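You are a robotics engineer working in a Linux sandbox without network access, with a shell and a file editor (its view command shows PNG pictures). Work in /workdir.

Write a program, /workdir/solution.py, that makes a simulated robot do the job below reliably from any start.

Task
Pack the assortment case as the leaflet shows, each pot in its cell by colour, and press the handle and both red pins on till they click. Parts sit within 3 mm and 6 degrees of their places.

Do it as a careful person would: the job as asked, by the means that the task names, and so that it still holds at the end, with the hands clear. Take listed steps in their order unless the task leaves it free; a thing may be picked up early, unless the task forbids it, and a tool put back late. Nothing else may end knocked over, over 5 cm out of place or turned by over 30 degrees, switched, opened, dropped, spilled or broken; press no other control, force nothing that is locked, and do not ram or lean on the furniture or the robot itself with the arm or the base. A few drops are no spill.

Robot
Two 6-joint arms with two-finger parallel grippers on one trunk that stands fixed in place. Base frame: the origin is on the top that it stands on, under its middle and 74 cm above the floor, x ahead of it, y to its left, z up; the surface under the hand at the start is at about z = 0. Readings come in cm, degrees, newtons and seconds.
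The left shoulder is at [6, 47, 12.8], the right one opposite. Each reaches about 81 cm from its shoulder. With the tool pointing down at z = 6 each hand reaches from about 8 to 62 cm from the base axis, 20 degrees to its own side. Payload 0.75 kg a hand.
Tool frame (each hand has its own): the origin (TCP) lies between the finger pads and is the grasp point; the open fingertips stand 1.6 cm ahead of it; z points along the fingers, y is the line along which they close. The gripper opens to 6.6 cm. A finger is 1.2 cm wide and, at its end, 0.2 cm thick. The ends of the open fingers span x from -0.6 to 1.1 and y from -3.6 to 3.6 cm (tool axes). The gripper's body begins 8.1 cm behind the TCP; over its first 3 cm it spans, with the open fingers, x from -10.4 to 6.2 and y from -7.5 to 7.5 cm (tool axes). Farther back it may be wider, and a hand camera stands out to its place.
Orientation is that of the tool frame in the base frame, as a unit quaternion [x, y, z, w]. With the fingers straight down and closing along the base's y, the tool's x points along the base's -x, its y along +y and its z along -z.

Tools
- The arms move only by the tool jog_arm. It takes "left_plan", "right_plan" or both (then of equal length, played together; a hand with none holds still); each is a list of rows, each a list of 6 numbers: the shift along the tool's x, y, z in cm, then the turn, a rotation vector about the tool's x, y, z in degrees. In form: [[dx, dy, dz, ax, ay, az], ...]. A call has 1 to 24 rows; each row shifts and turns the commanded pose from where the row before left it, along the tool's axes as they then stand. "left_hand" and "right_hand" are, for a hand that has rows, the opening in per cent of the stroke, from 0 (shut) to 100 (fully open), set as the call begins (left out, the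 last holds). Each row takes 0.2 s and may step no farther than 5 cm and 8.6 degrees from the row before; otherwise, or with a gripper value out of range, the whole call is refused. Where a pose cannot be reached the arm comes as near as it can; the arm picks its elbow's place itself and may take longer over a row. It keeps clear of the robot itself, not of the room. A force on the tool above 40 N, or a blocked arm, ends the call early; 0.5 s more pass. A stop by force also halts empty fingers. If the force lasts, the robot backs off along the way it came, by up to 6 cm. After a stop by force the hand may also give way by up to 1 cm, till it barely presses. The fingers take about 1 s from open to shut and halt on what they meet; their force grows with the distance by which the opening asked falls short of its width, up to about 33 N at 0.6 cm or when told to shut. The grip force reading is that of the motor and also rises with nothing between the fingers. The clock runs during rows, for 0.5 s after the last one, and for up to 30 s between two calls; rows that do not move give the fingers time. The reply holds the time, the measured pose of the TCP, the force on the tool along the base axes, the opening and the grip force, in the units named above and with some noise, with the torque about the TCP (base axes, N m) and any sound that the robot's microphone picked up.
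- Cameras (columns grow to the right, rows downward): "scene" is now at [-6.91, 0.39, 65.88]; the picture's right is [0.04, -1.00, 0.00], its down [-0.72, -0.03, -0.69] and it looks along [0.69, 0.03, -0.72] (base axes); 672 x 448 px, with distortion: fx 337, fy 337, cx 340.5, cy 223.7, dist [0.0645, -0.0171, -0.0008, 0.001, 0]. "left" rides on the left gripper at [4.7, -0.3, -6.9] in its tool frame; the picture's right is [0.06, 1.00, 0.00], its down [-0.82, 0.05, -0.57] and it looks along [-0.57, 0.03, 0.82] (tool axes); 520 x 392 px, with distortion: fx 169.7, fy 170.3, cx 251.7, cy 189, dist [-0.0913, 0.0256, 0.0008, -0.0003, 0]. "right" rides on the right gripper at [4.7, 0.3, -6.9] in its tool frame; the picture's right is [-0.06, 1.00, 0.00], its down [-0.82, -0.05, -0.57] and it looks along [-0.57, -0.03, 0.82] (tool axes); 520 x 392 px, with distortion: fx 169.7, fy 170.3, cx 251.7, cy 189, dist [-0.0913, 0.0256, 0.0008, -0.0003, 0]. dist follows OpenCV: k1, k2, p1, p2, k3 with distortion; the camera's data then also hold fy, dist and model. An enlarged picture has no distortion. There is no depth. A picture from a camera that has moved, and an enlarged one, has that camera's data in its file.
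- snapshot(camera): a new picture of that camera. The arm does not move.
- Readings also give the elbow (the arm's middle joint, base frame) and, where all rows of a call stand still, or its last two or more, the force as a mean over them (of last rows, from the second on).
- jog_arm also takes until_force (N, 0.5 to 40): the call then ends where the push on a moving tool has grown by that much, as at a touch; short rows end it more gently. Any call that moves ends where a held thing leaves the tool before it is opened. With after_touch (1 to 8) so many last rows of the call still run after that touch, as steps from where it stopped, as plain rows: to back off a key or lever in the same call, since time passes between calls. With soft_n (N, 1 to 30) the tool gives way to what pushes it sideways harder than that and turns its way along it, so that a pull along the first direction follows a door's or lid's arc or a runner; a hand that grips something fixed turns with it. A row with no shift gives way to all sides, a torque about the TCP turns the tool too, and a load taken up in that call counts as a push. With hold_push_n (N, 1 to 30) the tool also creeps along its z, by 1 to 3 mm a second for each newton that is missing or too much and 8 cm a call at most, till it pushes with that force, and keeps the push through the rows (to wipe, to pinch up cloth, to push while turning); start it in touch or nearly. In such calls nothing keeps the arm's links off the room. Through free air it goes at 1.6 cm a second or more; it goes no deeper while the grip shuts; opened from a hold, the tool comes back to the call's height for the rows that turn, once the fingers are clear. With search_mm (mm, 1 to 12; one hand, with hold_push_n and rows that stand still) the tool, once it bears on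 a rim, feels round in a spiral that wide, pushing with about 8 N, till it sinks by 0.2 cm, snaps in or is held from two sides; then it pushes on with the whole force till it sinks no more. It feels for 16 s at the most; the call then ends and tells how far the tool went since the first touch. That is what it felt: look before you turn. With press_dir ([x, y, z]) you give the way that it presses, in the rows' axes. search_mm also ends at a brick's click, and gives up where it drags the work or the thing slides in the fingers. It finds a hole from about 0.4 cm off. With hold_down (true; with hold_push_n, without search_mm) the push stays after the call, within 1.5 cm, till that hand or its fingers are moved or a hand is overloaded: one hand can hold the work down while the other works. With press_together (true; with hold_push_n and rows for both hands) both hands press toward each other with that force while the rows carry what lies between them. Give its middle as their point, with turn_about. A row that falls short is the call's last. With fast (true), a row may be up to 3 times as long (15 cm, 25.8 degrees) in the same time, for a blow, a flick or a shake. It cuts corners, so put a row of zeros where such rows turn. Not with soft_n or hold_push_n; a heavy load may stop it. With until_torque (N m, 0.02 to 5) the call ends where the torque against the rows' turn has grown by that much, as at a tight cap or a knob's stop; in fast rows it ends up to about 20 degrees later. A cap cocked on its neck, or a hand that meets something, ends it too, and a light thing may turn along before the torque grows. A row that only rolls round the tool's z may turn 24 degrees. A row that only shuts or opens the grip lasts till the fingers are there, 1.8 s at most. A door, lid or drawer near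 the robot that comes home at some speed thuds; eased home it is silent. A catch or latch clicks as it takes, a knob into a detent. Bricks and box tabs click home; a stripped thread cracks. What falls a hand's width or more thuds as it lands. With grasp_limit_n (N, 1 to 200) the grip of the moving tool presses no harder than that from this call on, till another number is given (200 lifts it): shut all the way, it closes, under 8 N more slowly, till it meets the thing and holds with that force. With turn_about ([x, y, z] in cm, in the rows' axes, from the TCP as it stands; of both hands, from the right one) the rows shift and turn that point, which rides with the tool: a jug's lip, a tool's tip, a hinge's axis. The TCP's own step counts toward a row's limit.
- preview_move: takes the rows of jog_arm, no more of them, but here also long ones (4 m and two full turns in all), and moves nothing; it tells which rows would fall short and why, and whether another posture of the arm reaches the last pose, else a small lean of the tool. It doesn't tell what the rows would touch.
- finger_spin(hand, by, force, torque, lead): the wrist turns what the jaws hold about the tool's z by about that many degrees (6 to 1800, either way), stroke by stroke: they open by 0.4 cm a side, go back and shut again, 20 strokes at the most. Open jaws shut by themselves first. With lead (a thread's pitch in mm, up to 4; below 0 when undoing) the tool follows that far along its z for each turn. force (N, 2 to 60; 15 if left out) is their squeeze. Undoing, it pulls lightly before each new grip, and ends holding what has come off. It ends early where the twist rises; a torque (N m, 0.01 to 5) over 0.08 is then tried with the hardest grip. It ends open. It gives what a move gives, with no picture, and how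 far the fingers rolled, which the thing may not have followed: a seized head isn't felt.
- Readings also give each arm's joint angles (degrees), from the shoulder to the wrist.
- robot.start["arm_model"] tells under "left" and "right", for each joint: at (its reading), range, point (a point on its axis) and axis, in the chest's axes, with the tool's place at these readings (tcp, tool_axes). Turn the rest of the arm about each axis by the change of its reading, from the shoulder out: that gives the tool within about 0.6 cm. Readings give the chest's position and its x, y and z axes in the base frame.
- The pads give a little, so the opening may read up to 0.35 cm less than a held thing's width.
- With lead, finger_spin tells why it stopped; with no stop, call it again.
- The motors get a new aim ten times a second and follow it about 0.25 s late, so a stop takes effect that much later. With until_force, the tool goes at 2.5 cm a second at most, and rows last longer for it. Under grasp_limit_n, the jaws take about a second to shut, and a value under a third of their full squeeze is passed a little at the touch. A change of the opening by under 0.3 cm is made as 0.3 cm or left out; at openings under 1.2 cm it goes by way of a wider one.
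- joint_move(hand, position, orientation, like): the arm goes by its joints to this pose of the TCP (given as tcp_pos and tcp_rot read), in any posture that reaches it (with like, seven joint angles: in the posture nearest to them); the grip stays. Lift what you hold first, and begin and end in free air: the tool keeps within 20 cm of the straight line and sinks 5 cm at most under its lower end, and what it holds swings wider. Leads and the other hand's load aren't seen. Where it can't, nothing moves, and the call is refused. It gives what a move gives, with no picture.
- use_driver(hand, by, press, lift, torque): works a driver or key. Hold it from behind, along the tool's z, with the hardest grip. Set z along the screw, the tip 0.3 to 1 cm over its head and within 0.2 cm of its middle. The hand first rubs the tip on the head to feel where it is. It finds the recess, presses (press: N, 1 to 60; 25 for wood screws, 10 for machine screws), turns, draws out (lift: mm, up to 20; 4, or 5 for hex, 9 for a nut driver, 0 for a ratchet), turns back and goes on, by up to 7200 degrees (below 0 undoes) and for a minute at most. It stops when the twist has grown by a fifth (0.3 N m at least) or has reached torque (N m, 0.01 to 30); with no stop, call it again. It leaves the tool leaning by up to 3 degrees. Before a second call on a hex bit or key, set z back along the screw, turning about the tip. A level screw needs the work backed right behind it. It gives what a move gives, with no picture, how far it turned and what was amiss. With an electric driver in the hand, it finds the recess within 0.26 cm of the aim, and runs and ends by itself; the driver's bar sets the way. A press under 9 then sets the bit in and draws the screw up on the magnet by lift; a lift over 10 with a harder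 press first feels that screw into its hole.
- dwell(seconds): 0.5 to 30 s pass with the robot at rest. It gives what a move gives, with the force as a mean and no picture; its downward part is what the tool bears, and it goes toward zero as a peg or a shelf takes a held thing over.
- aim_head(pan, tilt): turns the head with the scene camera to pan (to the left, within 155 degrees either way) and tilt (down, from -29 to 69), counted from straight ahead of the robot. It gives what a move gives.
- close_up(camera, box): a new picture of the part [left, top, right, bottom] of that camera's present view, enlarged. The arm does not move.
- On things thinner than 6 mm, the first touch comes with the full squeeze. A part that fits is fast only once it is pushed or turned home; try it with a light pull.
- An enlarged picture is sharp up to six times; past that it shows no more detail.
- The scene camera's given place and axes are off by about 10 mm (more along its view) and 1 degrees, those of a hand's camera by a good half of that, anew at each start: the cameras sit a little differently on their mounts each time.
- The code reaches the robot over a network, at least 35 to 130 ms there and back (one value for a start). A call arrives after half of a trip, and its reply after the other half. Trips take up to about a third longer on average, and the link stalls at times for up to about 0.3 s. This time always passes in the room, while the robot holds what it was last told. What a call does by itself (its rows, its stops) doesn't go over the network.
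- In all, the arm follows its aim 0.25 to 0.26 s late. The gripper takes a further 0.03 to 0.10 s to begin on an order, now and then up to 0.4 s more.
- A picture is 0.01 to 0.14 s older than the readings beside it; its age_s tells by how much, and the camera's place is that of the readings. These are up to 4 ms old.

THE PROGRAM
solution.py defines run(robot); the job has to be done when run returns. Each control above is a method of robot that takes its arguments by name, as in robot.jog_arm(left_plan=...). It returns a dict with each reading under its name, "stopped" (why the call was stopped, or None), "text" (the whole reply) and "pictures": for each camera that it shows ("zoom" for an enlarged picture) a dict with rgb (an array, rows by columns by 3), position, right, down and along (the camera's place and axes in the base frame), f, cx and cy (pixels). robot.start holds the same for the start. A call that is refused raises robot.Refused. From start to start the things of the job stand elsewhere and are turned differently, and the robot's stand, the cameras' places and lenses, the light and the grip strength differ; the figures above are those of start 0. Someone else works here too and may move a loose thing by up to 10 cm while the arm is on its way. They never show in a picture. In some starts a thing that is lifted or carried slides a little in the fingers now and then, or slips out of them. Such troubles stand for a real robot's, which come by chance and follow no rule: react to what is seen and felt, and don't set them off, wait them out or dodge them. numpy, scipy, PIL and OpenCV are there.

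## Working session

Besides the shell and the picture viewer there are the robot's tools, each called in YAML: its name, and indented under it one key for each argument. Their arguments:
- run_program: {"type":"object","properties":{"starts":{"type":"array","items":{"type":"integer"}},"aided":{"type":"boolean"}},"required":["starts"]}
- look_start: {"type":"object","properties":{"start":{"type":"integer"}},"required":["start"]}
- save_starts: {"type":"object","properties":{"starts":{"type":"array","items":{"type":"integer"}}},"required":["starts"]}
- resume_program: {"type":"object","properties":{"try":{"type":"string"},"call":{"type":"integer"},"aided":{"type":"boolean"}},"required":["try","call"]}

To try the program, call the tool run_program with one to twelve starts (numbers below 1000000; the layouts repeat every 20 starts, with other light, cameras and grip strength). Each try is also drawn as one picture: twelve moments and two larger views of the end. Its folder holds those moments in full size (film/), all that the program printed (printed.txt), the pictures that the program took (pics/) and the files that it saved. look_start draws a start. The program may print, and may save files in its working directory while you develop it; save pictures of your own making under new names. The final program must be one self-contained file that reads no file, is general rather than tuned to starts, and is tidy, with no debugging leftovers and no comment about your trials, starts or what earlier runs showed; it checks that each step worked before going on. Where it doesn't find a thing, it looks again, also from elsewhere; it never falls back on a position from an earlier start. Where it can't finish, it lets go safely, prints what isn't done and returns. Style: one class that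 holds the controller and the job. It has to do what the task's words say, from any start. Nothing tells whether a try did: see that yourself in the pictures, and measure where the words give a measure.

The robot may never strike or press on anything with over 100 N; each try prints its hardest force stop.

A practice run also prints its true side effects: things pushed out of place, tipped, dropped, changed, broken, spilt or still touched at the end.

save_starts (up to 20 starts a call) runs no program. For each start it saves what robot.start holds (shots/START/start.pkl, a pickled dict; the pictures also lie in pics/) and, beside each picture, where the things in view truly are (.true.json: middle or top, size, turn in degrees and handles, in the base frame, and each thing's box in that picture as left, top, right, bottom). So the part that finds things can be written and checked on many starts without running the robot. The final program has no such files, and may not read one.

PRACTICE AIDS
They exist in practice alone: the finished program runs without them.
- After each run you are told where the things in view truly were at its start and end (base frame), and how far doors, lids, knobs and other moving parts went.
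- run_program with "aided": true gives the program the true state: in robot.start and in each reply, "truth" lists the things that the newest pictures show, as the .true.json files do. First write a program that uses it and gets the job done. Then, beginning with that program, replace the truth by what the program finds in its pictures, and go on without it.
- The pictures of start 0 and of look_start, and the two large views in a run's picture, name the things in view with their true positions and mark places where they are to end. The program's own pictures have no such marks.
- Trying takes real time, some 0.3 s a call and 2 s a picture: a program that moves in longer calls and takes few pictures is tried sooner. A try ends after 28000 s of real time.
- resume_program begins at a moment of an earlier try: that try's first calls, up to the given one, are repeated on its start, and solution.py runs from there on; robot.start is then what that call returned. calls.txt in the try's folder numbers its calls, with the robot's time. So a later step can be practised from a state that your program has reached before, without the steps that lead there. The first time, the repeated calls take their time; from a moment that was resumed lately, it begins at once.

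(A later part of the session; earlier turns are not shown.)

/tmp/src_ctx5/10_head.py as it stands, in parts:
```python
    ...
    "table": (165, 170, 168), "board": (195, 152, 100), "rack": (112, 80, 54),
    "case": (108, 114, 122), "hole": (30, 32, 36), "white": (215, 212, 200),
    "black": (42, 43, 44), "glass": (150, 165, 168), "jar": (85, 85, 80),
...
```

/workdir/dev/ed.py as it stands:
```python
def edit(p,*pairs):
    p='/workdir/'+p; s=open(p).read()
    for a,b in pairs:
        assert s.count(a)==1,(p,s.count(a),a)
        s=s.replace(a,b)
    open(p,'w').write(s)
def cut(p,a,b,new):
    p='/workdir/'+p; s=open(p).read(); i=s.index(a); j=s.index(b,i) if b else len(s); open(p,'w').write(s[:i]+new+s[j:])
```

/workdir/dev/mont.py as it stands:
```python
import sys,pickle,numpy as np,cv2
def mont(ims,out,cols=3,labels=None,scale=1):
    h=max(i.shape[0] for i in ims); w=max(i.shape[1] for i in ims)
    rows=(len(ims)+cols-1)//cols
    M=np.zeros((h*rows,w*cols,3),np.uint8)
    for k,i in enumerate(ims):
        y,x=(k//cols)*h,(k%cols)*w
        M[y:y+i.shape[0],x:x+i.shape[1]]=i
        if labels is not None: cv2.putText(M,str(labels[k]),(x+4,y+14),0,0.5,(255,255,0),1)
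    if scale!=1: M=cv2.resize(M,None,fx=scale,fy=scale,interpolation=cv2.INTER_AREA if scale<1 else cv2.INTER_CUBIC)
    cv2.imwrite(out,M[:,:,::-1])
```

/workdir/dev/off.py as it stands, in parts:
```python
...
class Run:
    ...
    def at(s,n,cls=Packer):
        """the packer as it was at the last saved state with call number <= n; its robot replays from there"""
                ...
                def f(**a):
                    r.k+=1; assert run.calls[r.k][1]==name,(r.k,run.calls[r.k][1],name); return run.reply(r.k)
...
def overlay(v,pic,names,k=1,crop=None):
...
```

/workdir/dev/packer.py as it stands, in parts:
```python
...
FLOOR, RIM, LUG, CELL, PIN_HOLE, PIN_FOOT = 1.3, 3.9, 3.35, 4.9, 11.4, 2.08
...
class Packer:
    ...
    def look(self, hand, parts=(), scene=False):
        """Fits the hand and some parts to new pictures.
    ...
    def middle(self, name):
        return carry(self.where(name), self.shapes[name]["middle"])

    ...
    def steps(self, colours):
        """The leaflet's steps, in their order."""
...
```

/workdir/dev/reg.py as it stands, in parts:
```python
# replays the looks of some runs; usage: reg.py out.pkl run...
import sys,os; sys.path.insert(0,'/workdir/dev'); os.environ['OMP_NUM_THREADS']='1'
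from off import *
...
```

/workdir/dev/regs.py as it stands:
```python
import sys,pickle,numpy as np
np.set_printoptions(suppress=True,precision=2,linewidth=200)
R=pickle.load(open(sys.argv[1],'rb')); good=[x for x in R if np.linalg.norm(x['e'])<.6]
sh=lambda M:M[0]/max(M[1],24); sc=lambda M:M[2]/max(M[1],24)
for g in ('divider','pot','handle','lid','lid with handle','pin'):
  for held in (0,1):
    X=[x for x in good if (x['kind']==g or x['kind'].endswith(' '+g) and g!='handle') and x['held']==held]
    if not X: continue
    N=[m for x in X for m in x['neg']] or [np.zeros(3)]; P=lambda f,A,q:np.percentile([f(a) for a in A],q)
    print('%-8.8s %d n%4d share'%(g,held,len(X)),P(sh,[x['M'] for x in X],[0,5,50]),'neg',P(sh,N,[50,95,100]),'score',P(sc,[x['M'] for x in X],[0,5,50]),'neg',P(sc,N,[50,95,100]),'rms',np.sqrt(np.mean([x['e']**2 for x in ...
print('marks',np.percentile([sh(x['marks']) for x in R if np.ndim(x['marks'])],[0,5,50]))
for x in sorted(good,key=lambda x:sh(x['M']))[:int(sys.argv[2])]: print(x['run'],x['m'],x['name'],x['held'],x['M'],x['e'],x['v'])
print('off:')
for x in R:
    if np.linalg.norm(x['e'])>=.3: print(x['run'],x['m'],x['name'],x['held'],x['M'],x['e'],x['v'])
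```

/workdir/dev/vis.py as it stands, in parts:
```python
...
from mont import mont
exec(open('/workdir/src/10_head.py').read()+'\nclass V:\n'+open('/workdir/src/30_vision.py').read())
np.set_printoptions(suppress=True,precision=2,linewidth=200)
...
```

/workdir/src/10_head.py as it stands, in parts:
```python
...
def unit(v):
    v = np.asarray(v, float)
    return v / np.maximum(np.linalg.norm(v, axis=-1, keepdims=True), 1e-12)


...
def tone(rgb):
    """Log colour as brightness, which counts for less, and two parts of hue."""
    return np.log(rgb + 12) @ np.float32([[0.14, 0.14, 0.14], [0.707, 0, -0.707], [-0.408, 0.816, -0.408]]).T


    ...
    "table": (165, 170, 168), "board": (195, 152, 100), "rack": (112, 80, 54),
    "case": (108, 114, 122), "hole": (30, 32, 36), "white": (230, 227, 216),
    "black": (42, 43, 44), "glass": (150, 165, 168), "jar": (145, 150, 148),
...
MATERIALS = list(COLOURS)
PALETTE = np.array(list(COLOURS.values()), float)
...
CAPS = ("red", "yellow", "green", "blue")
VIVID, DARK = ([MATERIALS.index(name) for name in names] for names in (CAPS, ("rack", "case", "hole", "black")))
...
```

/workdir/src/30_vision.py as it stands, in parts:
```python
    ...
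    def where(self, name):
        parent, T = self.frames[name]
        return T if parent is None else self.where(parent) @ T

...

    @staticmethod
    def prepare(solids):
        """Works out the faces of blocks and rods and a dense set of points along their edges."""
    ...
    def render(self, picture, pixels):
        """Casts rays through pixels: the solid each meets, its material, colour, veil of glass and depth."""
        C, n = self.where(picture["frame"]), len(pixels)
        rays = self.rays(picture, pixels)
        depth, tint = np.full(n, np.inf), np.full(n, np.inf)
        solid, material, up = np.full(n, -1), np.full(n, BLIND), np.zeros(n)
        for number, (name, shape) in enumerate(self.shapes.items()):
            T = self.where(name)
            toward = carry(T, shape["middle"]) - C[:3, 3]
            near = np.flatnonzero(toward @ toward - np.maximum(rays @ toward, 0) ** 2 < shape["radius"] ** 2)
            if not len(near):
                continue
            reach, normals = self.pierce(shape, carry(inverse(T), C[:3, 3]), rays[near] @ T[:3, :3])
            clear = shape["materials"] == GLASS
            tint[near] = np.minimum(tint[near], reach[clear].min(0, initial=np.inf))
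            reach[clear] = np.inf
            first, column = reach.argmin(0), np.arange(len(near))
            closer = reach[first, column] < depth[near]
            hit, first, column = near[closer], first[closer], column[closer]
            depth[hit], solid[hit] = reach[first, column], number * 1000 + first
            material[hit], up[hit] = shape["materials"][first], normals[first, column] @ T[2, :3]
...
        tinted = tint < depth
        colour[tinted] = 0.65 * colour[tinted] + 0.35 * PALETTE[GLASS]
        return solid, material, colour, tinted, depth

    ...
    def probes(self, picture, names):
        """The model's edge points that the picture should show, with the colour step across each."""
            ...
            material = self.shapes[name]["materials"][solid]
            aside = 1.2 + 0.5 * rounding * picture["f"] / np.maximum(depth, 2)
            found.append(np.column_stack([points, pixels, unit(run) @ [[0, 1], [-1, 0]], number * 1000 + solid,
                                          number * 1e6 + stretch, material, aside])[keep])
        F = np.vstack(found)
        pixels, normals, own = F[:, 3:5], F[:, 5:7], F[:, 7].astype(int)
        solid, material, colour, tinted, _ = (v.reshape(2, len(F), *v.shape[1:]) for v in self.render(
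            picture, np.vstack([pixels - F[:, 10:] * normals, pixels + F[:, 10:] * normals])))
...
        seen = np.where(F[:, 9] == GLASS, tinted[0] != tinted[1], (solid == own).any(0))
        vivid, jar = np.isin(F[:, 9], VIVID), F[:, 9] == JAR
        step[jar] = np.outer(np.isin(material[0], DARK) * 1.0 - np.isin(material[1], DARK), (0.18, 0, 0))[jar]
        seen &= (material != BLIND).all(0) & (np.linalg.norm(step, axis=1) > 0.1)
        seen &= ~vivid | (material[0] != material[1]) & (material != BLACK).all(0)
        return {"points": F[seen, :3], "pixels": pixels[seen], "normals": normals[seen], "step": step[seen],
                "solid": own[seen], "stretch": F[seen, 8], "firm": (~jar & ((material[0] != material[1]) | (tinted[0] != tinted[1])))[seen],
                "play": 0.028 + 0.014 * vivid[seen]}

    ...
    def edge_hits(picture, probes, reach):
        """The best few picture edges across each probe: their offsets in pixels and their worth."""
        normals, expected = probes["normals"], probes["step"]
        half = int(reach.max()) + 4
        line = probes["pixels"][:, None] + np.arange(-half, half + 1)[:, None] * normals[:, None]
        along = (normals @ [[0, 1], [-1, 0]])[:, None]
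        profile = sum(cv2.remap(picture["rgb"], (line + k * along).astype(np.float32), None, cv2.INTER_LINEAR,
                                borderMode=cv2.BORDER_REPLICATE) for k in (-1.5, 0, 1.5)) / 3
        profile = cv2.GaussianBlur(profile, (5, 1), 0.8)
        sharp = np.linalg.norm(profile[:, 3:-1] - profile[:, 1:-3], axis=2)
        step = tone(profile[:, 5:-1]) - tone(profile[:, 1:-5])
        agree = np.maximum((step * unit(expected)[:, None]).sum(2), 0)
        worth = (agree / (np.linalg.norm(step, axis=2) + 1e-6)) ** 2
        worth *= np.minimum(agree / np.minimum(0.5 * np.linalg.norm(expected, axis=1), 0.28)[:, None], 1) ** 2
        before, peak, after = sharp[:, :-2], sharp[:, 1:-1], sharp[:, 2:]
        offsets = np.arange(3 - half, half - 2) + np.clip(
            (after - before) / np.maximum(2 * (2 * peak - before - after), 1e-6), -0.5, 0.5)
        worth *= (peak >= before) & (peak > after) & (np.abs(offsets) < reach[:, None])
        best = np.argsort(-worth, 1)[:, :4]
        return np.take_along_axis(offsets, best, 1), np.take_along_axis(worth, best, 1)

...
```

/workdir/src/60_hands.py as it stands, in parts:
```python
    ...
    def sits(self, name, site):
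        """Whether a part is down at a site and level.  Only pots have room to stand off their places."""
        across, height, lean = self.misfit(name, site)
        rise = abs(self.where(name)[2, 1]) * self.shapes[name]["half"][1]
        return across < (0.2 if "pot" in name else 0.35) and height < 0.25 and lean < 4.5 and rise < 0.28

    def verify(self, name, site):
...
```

```bash
cd /workdir && sed -i "s/for x in R\],\[0,5,50\]))/for x in R if np.ndim(x['marks'])],[0,5,50]))/" dev/regs.py && python3 dev/regs.py /tmp/r0.pkl 10 | tail -22; cat > /tmp/e.py <<'E'
import sys; sys.path.insert(0,'/workdir/dev')
from ed import *
edit('src/10_head.py',('"white": (215, 212, 200)','"white": (230, 227, 216)'),
 ('BLACK, GLASS, JAR, BLIND = (MATERIALS.index(name) for name in ("black", "glass", "jar", "blind"))','WHITE, BLACK, GLASS, JAR, BLIND = (MATERIALS.index(name) for name in ("white", "black", "glass", "jar", "blind"))'))
edit('src/30_vision.py',
 ("        colour = PALETTE[material] * (0.6 + 0.4 * np.maximum(up, 0))[:, None]\n",
  "        colour = PALETTE[material] * (1 - np.where(material == WHITE, 0.2, 0.4) * (1 - np.maximum(up, 0)))[:, None]\n"),
 ("        step = tone(colour[1]) - tone(colour[0])\n",
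  "        tones = tone(colour)\n        step = tones[1] - tones[0]\n        step[(np.linalg.norm(tones[..., 1:], axis=2) < 0.15).all(0), 1:] = 0\n"),
 ('"firm": ~jar[seen], "play"','"firm": (~jar & ((material[0] != material[1]) | (tinted[0] != tinted[1])))[seen],\n                "play"'))
E
python3 /tmp/e.py && ./build.sh e3 && time python3 dev/reg.py /tmp/r1.pkl 013_start1:144 013_start2 013_start7 013_start9 012_start0 012_start1 012_start2 012_start8 && python3 dev/regs.py /tmp/r1.pkl 10
```

```text
lid      0 n  21 share [0.47 0.66 0.81] neg [0.13 0.32 0.4 ] score [0.18 0.21 0.37] neg [-0.28 -0.12 -0.02] rms [0.05 0.04 0.08] 0.4
lid with 0 n  10 share [0.79 0.8  0.84] neg [0.21 0.32 0.32] score [0.45 0.45 0.49] neg [-0.21 -0.09 -0.08] rms [0.04 0.03 0.07] 0.2
lid with 1 n  21 share [0.75 0.77 0.84] neg [0.14 0.39 0.42] score [0.37 0.4  0.47] neg [-0.24 -0.    0.01] rms [0.07 0.03 0.08] 0.6
pin      0 n  50 share [0.51 0.7  0.94] neg [0.03 0.41 0.81] score [0.06 0.26 0.5 ] neg [-0.28  0.03  0.4 ] rms [0.03 0.04 0.06] 0.6
pin      1 n  43 share [0.54 0.64 0.94] neg [0.04 0.27 0.53] score [0.11 0.19 0.51] neg [-0.28 -0.14  0.1 ] rms [0.03 0.04 0.05] 0.9
marks [0.33 0.52 0.75]
013_start2 468 green pot 2 False [30.   73.   34.07] [-0.02  0.04 -0.02] False
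013_start1 142 short divider 2 True [ 61.   137.     7.53] [0.02 0.1  0.02] False
012_start1 102 lid 1 False [120.   258.    47.66] [ 0.02  0.01 -0.07] True
013_start1 63 long divider 1 True [173.   348.    27.03] [-0.04  0.05 -0.07] True
012_start2 184 pin 1 False [40.   78.    4.55] [-0.03  0.02 -0.16] True
013_start7 119 short divider 1 True [ 74.  141.   12.4] [0.   0.02 0.02] True
013_start7 479 green pot 2 False [ 62.  118.   62.3] [-0.01  0.02  0.01] True
013_start9 66 long divider 1 True [152.   289.    27.25] [ 0.04  0.02 -0.04] True
012_start2 164 pin 1 True [45.   83.    9.31] [-0.01  0.02  0.  ] True
013_start2 653 pin 1 False [42.   77.    5.37] [-0.04 -0.08  0.04] True
off:
013_start2 556 handle 1 True [67.   73.   31.72] [-0.24  0.19 -0.1 ] True
013_start2 559 handle 1 True [66.   70.   31.72] [-0.27  0.25 -0.15] True
013_start9 550 lid 1 False [ 87.  294.  -50.7] [ 0.04 -3.15 -0.05] False
013_start9 553 lid 1 False [ 36.   216.   -60.65] [ 0.03 -3.16 -0.05] False
012_start2 76 handle 1 True [ 89.   129.    33.76] [ 0.15  0.01 -0.27] True
2021 solution.py
divider  0 n  44 share [0.62 0.73 1.  ] neg [0.03 0.97 0.98] score [0.28 0.35 0.44] neg [-0.27  0.54  0.69] rms [0.04 0.08 0.03] 3.2
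divider  1 n  48 share [0.57 0.78 0.88] neg [0.1  0.69 0.86] score [0.11 0.28 0.41] neg [-0.25  0.21  0.34] rms [0.06 0.05 0.07] 0.8
pot      0 n  99 share [0.4  0.58 0.93] neg [0.04 0.25 0.58] score [0.29 0.34 0.51] neg [-0.27 -0.11  0.36] rms [0.03 0.03 0.03] 0.4
pot      1 n  83 share [0.57 0.7  0.97] neg [0.05 0.24 0.47] score [0.24 0.32 0.55] neg [-0.26 -0.1   0.29] rms [0.03 0.04 0.05] 0.6
handle   0 n  20 share [0.73 0.74 0.87] neg [0.01 0.68 0.71] score [0.17 0.22 0.34] neg [-0.26  0.15  0.22] rms [0.05 0.04 0.03] 1.7
handle   1 n  52 share [0.73 0.75 0.84] neg [0.03 0.44 0.93] score [0.2  0.23 0.32] neg [-0.25  0.03  0.36] rms [0.1  0.07 0.1 ] 1.2
lid      0 n  21 share [0.47 0.66 0.82] neg [0.13 0.34 0.42] score [0.19 0.23 0.39] neg [-0.3  -0.13 -0.01] rms [0.05 0.04 0.08] 0.4
lid with 0 n  10 share [0.8  0.8  0.85] neg [0.22 0.33 0.34] score [0.47 0.48 0.53] neg [-0.22 -0.1  -0.09] rms [0.05 0.03 0.08] 0.3
lid with 1 n  21 share [0.8  0.84 0.9 ] neg [0.12 0.4  0.43] score [0.42 0.44 0.53] neg [-0.28 -0.    0.01] rms [0.07 0.03 0.08] 0.6
pin      0 n  50 share [0.51 0.71 0.94] neg [0.03 0.41 0.81] score [0.06 0.26 0.5 ] neg [-0.28  0.02  0.4 ] rms [0.03 0.04 0.06] 0.6
pin      1 n  43 share [0.54 0.64 0.95] neg [0.04 0.3  0.53] score [0.11 0.19 0.51] neg [-0.27 -0.07  0.1 ] rms [0.03 0.04 0.05] 0.9
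marks [0.28 0.48 0.74]
013_start2 468 green pot 2 False [29.   73.   32.75] [-0.02  0.05 -0.02] False
013_start7 479 green pot 2 False [ 54.   118.    56.83] [-0.01  0.02  0.02] True
012_start1 102 lid 1 False [121.   259.    48.32] [ 0.02  0.01 -0.08] True
012_start2 184 pin 1 False [40.   78.    4.48] [-0.03  0.02 -0.17] True
013_start2 515 green pot 2 False [41.   76.   33.32] [ 0.05 -0.03 -0.01] True
012_start2 164 pin 1 True [45.  83.   9.4] [-0.01  0.01  0.01] True
013_start2 653 pin 1 False [42.   77.    5.41] [-0.04 -0.08  0.04] True
013_start7 474 green pot 2 False [ 62.   112.    40.78] [-0.01  0.02  0.02] True
013_start2 456 green pot 2 True [25.   44.   11.38] [ 0.04  0.02 -0.04] True
013_start7 119 short divider 1 True [ 81.   141.    15.49] [0.   0.02 0.01] True
off:
013_start2 556 handle 1 True [56.   58.   31.82] [-0.23  0.19 -0.1 ] True
013_start2 559 handle 1 True [52.   54.   31.81] [-0.27  0.25 -0.15] True
013_start9 201 short divider 3 False [ 89.   127.    45.69] [ 0.07  0.31 -0.  ] True
013_start9 550 lid 1 False [ 86.   276.   -51.08] [ 0.04 -3.15 -0.05] False
013_start9 553 lid 1 False [ 38.   202.   -59.88] [ 0.04 -3.2  -0.05] False
real	2m9.258s
user	4m2.211s
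sys	0m1.467s
```

```bash
cd /workdir && cat > dev/v.py <<'E'
# v.py run call k w h : overlay of a replayed look
import sys; sys.path.insert(0,'/workdir/dev')
from off import *
ims=[]
for a in sys.argv[4:]:
    run,m=a.split(':'); k,w,h=map(int,sys.argv[1:4])
    r=Run(run); p=r.at(int(m)); n=p.info[1][0]; f=p.fit
    def g(*a):
        x=f(*a); global F,M; F=dict(p.frames); M=x[1]; return x
    p.fit=g; print(p.info,p.look(*p.info),M.get(n)); p.frames=F; T=p.where(n); print(T[:3,3],T[:3,2])
    ims+=[overlay(p,q,[n],k,(p.middle(n),w,h)) for q in p.pictures if q.get('skip')!=n]
mont(ims,'/tmp/a.png',min(len(ims),4),scale=1)
E
python3 dev/v.py 2 420 600 013_start2:468 013_start9:201; python3 - <<'E'
import sys; sys.path.insert(0,'/workdir/dev')
from off import *
for s in (2,7,9):
    r=Run('013_start%d'%s)
    T=[c[3]['truth'] for c in r.D['calls'] if c[3].get('truth')]
    for t in (T[len(T)//3],T[-1]): print([(x['name'][:5],x['tilt'],x['yaw']) for x in t if 'divider' in x['name']])
R=pickle.load(open('/tmp/r1.pkl','rb'))
print([(x['run'],x['m'],round(x['tilt'])) for x in R if 'divider' in x['kind'] and abs(x['tilt'])>2])
print([(x['kind'],m) for x in R for m in x['neg'] if m[0]/max(m[1],24)<=.45 and m[2]/max(m[1],24)>.1])
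E
```

```text
('right', ['green pot 2'], True) {'green pot 2': False} [29.   73.   32.75]
[-2.51 -7.15  1.28] [-0. -0.  1.]
('left', ['short divider 3'], True) {'short divider 3': True} [ 89.   127.    45.69]
[-0.03  5.51  1.33] [ 0.   -0.25  0.97]
[('long ', 0, -90.0), ('short', 0, 0.0), ('short', 0, 0.0), ('short', 0, 0.0)]
[('long ', 0, -90.0), ('short', 0, 0.0), ('short', 0, 0.0), ('short', 0, 0.0)]
[('long ', 0, -90.0), ('short', 5, 0.0), ('short', 0, 0.0), ('short', 0, 0.0)]
[('long ', 0, -90.0), ('short', 0, 0.0), ('short', 0, 0.0), ('short', 0, 0.0)]
[('long ', 0, -90.0), ('short', 0, 0.0), ('short', 0, 0.0), ('short', 0, 0.0)]
[('long ', 0, -90.0), ('short', 0, 0.0), ('short', 0, 0.0), ('short', 0, 0.0)]
[('013_start2', 86, 2), ('013_start7', 88, 8), ('013_start7', 171, -3), ('013_start7', 175, -3), ('013_start7', 197, 2), ('013_start7', 234, 2), ('013_start9', 89, 2), ('013_start9', 126, 5), ('013_start9', 164, 9), ('013_start9', 201, 14)]
[('red pot', array([28.  , 82.  , 23.71]))]
```

View /tmp/a.png

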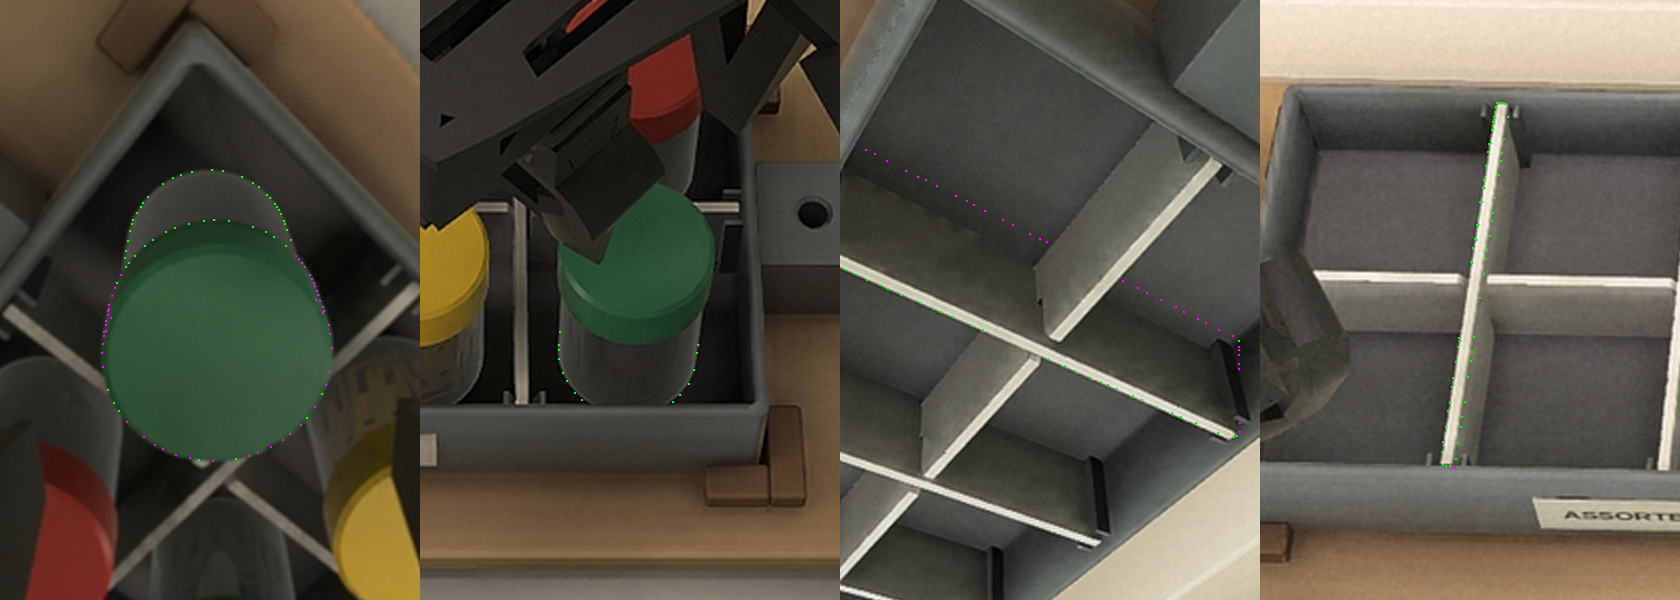

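```bash
cd /workdir && cat > /tmp/e.py <<'E'
import sys; sys.path.insert(0,'/workdir/dev')
from ed import *
edit('src/30_vision.py',
 ("        colour = PALETTE[material] * (1 - np.where(material == WHITE, 0.2, 0.4) * (1 - np.maximum(up, 0)))[:, None]\n",
  """        in_case = (np.abs(C[:3, 3] + rays * np.minimum(depth, 1e4)[:, None]) < (5, 10, RIM)).all(1)
        shade = np.where((material == WHITE) & ~in_case, 0.2, 0.42) * (1 - np.maximum(up, 0))
        colour = PALETTE[material] * (1 - shade)[:, None]
"""),
 ("        step = tones[1] - tones[0]\n        step[(np.linalg.norm(tones[..., 1:], axis=2) < 0.15).all(0), 1:] = 0\n",
  """        step, grey = tones[1] - tones[0], np.linalg.norm(tones[..., 1:], axis=2) < 0.15
        step[grey.all(0), 1:] = 0
        step[grey.any(0) & np.isin(material, VIVID).any(0), 0] = 0
"""))
edit('src/60_hands.py',('''        return across < (0.2 if "pot" in name else 0.35) and height < 0.25 and lean < 4.5 and rise < 0.28
''','''        level = rise < 0.28 and (lean < 4.5 or "divider" in name)
        return across < (0.2 if "pot" in name else 0.4) and height < 0.25 and level
'''))
E
python3 /tmp/e.py && ./build.sh e3 && time python3 dev/reg.py /tmp/r1.pkl 013_start1:144 013_start2 013_start7 013_start9 012_start0 012_start1 012_start2 012_start8 && python3 dev/regs.py /tmp/r1.pkl 10
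```

```text
2025 solution.py
divider  0 n  44 share [0.9  0.91 1.  ] neg [0.03 0.97 0.98] score [0.35 0.36 0.54] neg [-0.27  0.64  0.88] rms [0.05 0.07 0.05] 2.5
divider  1 n  48 share [0.57 0.78 0.88] neg [0.1  0.67 0.86] score [0.11 0.28 0.42] neg [-0.27  0.23  0.36] rms [0.06 0.05 0.07] 0.9
pot      0 n  99 share [0.6  0.75 0.95] neg [0.03 0.27 0.58] score [0.26 0.34 0.54] neg [-0.27 -0.1   0.35] rms [0.03 0.03 0.03] 0.5
pot      1 n  83 share [0.6  0.66 0.98] neg [0.04 0.24 0.47] score [0.25 0.28 0.55] neg [-0.26 -0.11  0.31] rms [0.04 0.04 0.05] 0.6
handle   0 n  20 share [0.72 0.73 0.87] neg [0.01 0.68 0.71] score [0.18 0.21 0.34] neg [-0.27  0.15  0.22] rms [0.05 0.04 0.03] 1.7
handle   1 n  52 share [0.72 0.74 0.84] neg [0.03 0.45 0.93] score [0.2  0.23 0.32] neg [-0.24  0.02  0.36] rms [0.1  0.07 0.1 ] 1.2
lid      0 n  21 share [0.47 0.66 0.82] neg [0.13 0.34 0.44] score [0.19 0.23 0.38] neg [-0.3  -0.13 -0.  ] rms [0.05 0.04 0.08] 0.4
lid with 0 n  10 share [0.71 0.71 0.81] neg [0.21 0.38 0.41] score [0.34 0.37 0.5 ] neg [-0.2  -0.03  0.04] rms [0.05 0.03 0.08] 0.3
lid with 1 n  21 share [0.72 0.76 0.9 ] neg [0.12 0.4  0.41] score [0.36 0.36 0.51] neg [-0.27  0.    0.  ] rms [0.07 0.03 0.08] 0.6
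pin      0 n  50 share [0.51 0.69 0.94] neg [0.03 0.39 0.81] score [0.06 0.24 0.49] neg [-0.28  0.01  0.4 ] rms [0.03 0.04 0.06] 0.6
pin      1 n  43 share [0.54 0.64 0.94] neg [0.04 0.25 0.53] score [0.1  0.19 0.51] neg [-0.28 -0.15  0.1 ] rms [0.04 0.04 0.05] 0.9
marks [0.29 0.48 0.76]
012_start1 102 lid 1 False [122.   259.    49.96] [ 0.02  0.01 -0.08] True
012_start2 184 pin 1 False [40.   78.    4.39] [-0.03  0.03 -0.18] True
012_start2 164 pin 1 True [45.   83.    8.55] [-0.02  0.01 -0.01] True
013_start2 653 pin 1 False [43.   77.    5.23] [-0.04 -0.08  0.04] True
013_start7 119 short divider 1 True [ 81.   141.    15.48] [0.   0.02 0.01] True
013_start9 300 green pot 1 False [ 62.   104.    48.53] [ 0.01 -0.02  0.03] True
013_start2 456 green pot 2 True [27.   45.   12.49] [ 0.03  0.02 -0.04] True
012_start0 136 pin 1 True [48.   80.    9.21] [ 0.06 -0.1  -0.01] True
013_start2 633 pin 1 True [51.   83.   14.44] [-0.01 -0.04  0.  ] True
013_start9 487 green pot 2 True [40.   65.   25.56] [0.04 0.01 0.02] True
off:
013_start1 87 long divider 1 False [ 96.   106.    97.14] [ 0.16  0.05 -0.26] True
013_start2 556 handle 1 True [56.   58.   31.78] [-0.24  0.19 -0.1 ] True
013_start2 559 handle 1 True [52.   54.   31.83] [-0.27  0.25 -0.15] True
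013_start9 550 lid 1 False [ 85. 274. -51.] [ 0.04 -3.15 -0.05] False
013_start9 553 lid 1 False [ 36.  201.  -60.7] [ 0.03 -3.16 -0.05] False
012_start2 76 handle 1 True [74.  99.  31.8] [ 0.15  0.01 -0.27] True
real	2m6.033s
user	3m57.998s
sys	0m0.959s
```

```bash
cd /workdir && cat > /tmp/e.py <<'E'
import sys; sys.path.insert(0,'/workdir/dev')
from ed import *
edit('src/10_head.py',('"white": (230, 227, 216)','"white": (218, 215, 203)'),
 ('WHITE, BLACK, GLASS, JAR, BLIND = (MATERIALS.index(name) for name in ("white", "black", "glass", "jar", "blind"))','BLACK, GLASS, JAR, BLIND = (MATERIALS.index(name) for name in ("black", "glass", "jar", "blind"))'))
cut('src/30_vision.py','        in_case = (np.abs','        tinted = tint <',"        colour = PALETTE[material] * (0.6 + 0.4 * np.maximum(up, 0))[:, None]\n")
cut('src/30_vision.py','        tones = tone(colour)','    @staticmethod\n    def edge_hits','''        steps, vivid, jar = self.colour_steps(material, colour), np.isin(F[:, 9], VIVID), F[:, 9] == JAR
        steps[:, jar] = np.outer(np.isin(material[0], DARK) * 1.0 - np.isin(material[1], DARK), (0.18, 0, 0))[jar]
        seen = np.where(F[:, 9] == GLASS, tinted[0] != tinted[1], (solid == own).any(0))
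        seen &= (material != BLIND).all(0) & (np.linalg.norm(steps, axis=2) > 0.1).any(0)
        seen &= ~vivid | (material[0] != material[1]) & (material != BLACK).all(0)
        firm = ~jar & ((material[0] != material[1]) | (tinted[0] != tinted[1]))
        return {"points": F[seen, :3], "pixels": pixels[seen], "normals": normals[seen], "steps": steps[:, seen],
                "solid": own[seen], "stretch": F[seen, 8], "firm": firm[seen], "play": 0.028 + 0.014 * vivid[seen]}

    @staticmethod
    def colour_steps(material, colour):
        """Two guesses at the step across edges: as drawn, and just the part that holds in any light."""
        tones = tone(PALETTE[material])
        plain, grey = tones[1] - tones[0], np.linalg.norm(tones[..., 1:], axis=2) < 0.15
        sure = np.column_stack([grey.all(0)] + 2 * [grey.any(0) & np.isin(material, VIVID).any(0)])
        return np.array([tone(colour[1]) - tone(colour[0]), plain * sure])

''')
edit('src/30_vision.py',
('normals, expected = probes["normals"], probes["step"]','normals, expected = probes["normals"], probes["steps"]'),
('''        agree = np.maximum((step * unit(expected)[:, None]).sum(2), 0)
        worth = (agree / (np.linalg.norm(step, axis=2) + 1e-6)) ** 2
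        worth *= np.minimum(agree / np.minimum(0.5 * np.linalg.norm(expected, axis=1), 0.28)[:, None], 1) ** 2
''','''        agree = np.maximum((step * unit(expected)[:, :, None]).sum(3), 0)
        enough = np.clip(0.5 * np.linalg.norm(expected, axis=2, keepdims=True), 0.05, 0.28)
        worth = (agree / (np.linalg.norm(step, axis=2) + 1e-6) * np.minimum(agree / enough, 1)).max(0) ** 2
'''))
E
python3 /tmp/e.py && ./build.sh e3 && time python3 dev/reg.py /tmp/r1.pkl 013_start1:144 013_start2 013_start7 013_start9 012_start0 012_start1 012_start2 012_start8 && python3 dev/regs.py /tmp/r1.pkl 6
```

```text
2027 solution.py
divider  0 n  44 share [0.66 0.77 1.  ] neg [0.03 0.97 0.98] score [0.34 0.35 0.51] neg [-0.34  0.49  0.59] rms [0.04 0.08 0.03] 2.8
divider  1 n  48 share [0.58 0.76 0.88] neg [0.08 0.68 0.81] score [0.12 0.24 0.41] neg [-0.34  0.22  0.39] rms [0.05 0.05 0.07] 0.8
pot      0 n  99 share [0.64 0.76 0.95] neg [0.04 0.28 0.58] score [0.29 0.35 0.55] neg [-0.27 -0.1   0.37] rms [0.03 0.03 0.03] 0.4
pot      1 n  83 share [0.64 0.72 0.98] neg [0.05 0.24 0.47] score [0.25 0.34 0.56] neg [-0.26 -0.1   0.31] rms [0.04 0.04 0.05] 0.6
handle   0 n  20 share [0.73 0.74 0.87] neg [0.01 0.67 0.71] score [0.18 0.22 0.34] neg [-0.26  0.15  0.22] rms [0.05 0.04 0.03] 1.7
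handle   1 n  52 share [0.74 0.75 0.84] neg [0.04 0.45 0.93] score [0.2  0.23 0.33] neg [-0.24  0.03  0.36] rms [0.1  0.07 0.1 ] 1.2
lid      0 n  21 share [0.47 0.66 0.82] neg [0.14 0.34 0.42] score [0.19 0.23 0.39] neg [-0.3  -0.12 -0.02] rms [0.05 0.04 0.08] 0.4
lid with 0 n  10 share [0.8  0.8  0.85] neg [0.21 0.33 0.34] score [0.47 0.48 0.52] neg [-0.23 -0.1  -0.09] rms [0.05 0.03 0.07] 0.2
lid with 1 n  21 share [0.81 0.85 0.9 ] neg [0.13 0.4  0.44] score [0.42 0.44 0.53] neg [-0.27  0.    0.01] rms [0.07 0.03 0.08] 0.6
pin      0 n  50 share [0.51 0.71 0.94] neg [0.03 0.4  0.81] score [0.06 0.26 0.5 ] neg [-0.29  0.02  0.4 ] rms [0.03 0.04 0.06] 0.6
pin      1 n  43 share [0.54 0.64 0.95] neg [0.04 0.28 0.52] score [0.11 0.19 0.51] neg [-0.28 -0.14  0.1 ] rms [0.03 0.04 0.05] 0.9
marks [0.27 0.48 0.75]
012_start1 102 lid 1 False [121.   259.    48.42] [ 0.02  0.01 -0.08] True
012_start2 184 pin 1 False [40.   78.    4.55] [-0.03  0.02 -0.16] True
012_start2 164 pin 1 True [45.   83.    9.31] [-0.01  0.02  0.  ] True
013_start2 653 pin 1 False [42.   77.    5.33] [-0.04 -0.08  0.04] True
012_start0 136 pin 1 True [46.  80.   9.8] [ 0.05 -0.1   0.01] True
013_start7 119 short divider 1 True [ 81.   140.    16.97] [0.   0.02 0.01] True
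off:
013_start2 556 handle 1 True [56.   58.   32.13] [-0.24  0.19 -0.1 ] True
013_start2 559 handle 1 True [52.   54.   32.19] [-0.27  0.25 -0.14] True
013_start9 201 short divider 3 False [116.   150.    86.41] [0.08 0.31 0.01] True
013_start9 550 lid 1 False [ 87.   276.   -50.51] [ 0.04 -3.15 -0.05] False
013_start9 553 lid 1 False [ 37.   201.   -60.54] [ 0.03 -3.16 -0.05] False
012_start2 76 handle 1 True [77.   99.   35.52] [ 0.15  0.01 -0.28] True
real	2m5.726s
user	3m58.541s
sys	0m1.049s
```

```bash
cd /workdir && python3 dev/v.py 2 420 560 012_start2:184 013_start2:653 013_start2:633 012_start1:102
```

```text
('right', ['pin 1'], True) {'pin 1': True} [40.   78.    4.55]
[-0.08 11.46  1.94] [ 0.02 -0.01  1.  ]
('right', ['pin 1'], True) {'pin 1': True} [42.   77.    5.33]
[-0.05 11.48  2.14] [ 0.   -0.02  1.  ]
('right', ['pin 1'], True) {'pin 1': True} [51.   83.   14.29]
[-0.23 11.4   4.3 ] [0.01 0.02 1.  ]
('right', ['handle 1', 'lid 1'], True) {'handle 1': True, 'lid 1': True} [126.   157.    52.45]
[12.83  0.    5.79] [-0.01 -0.    1.  ]
```

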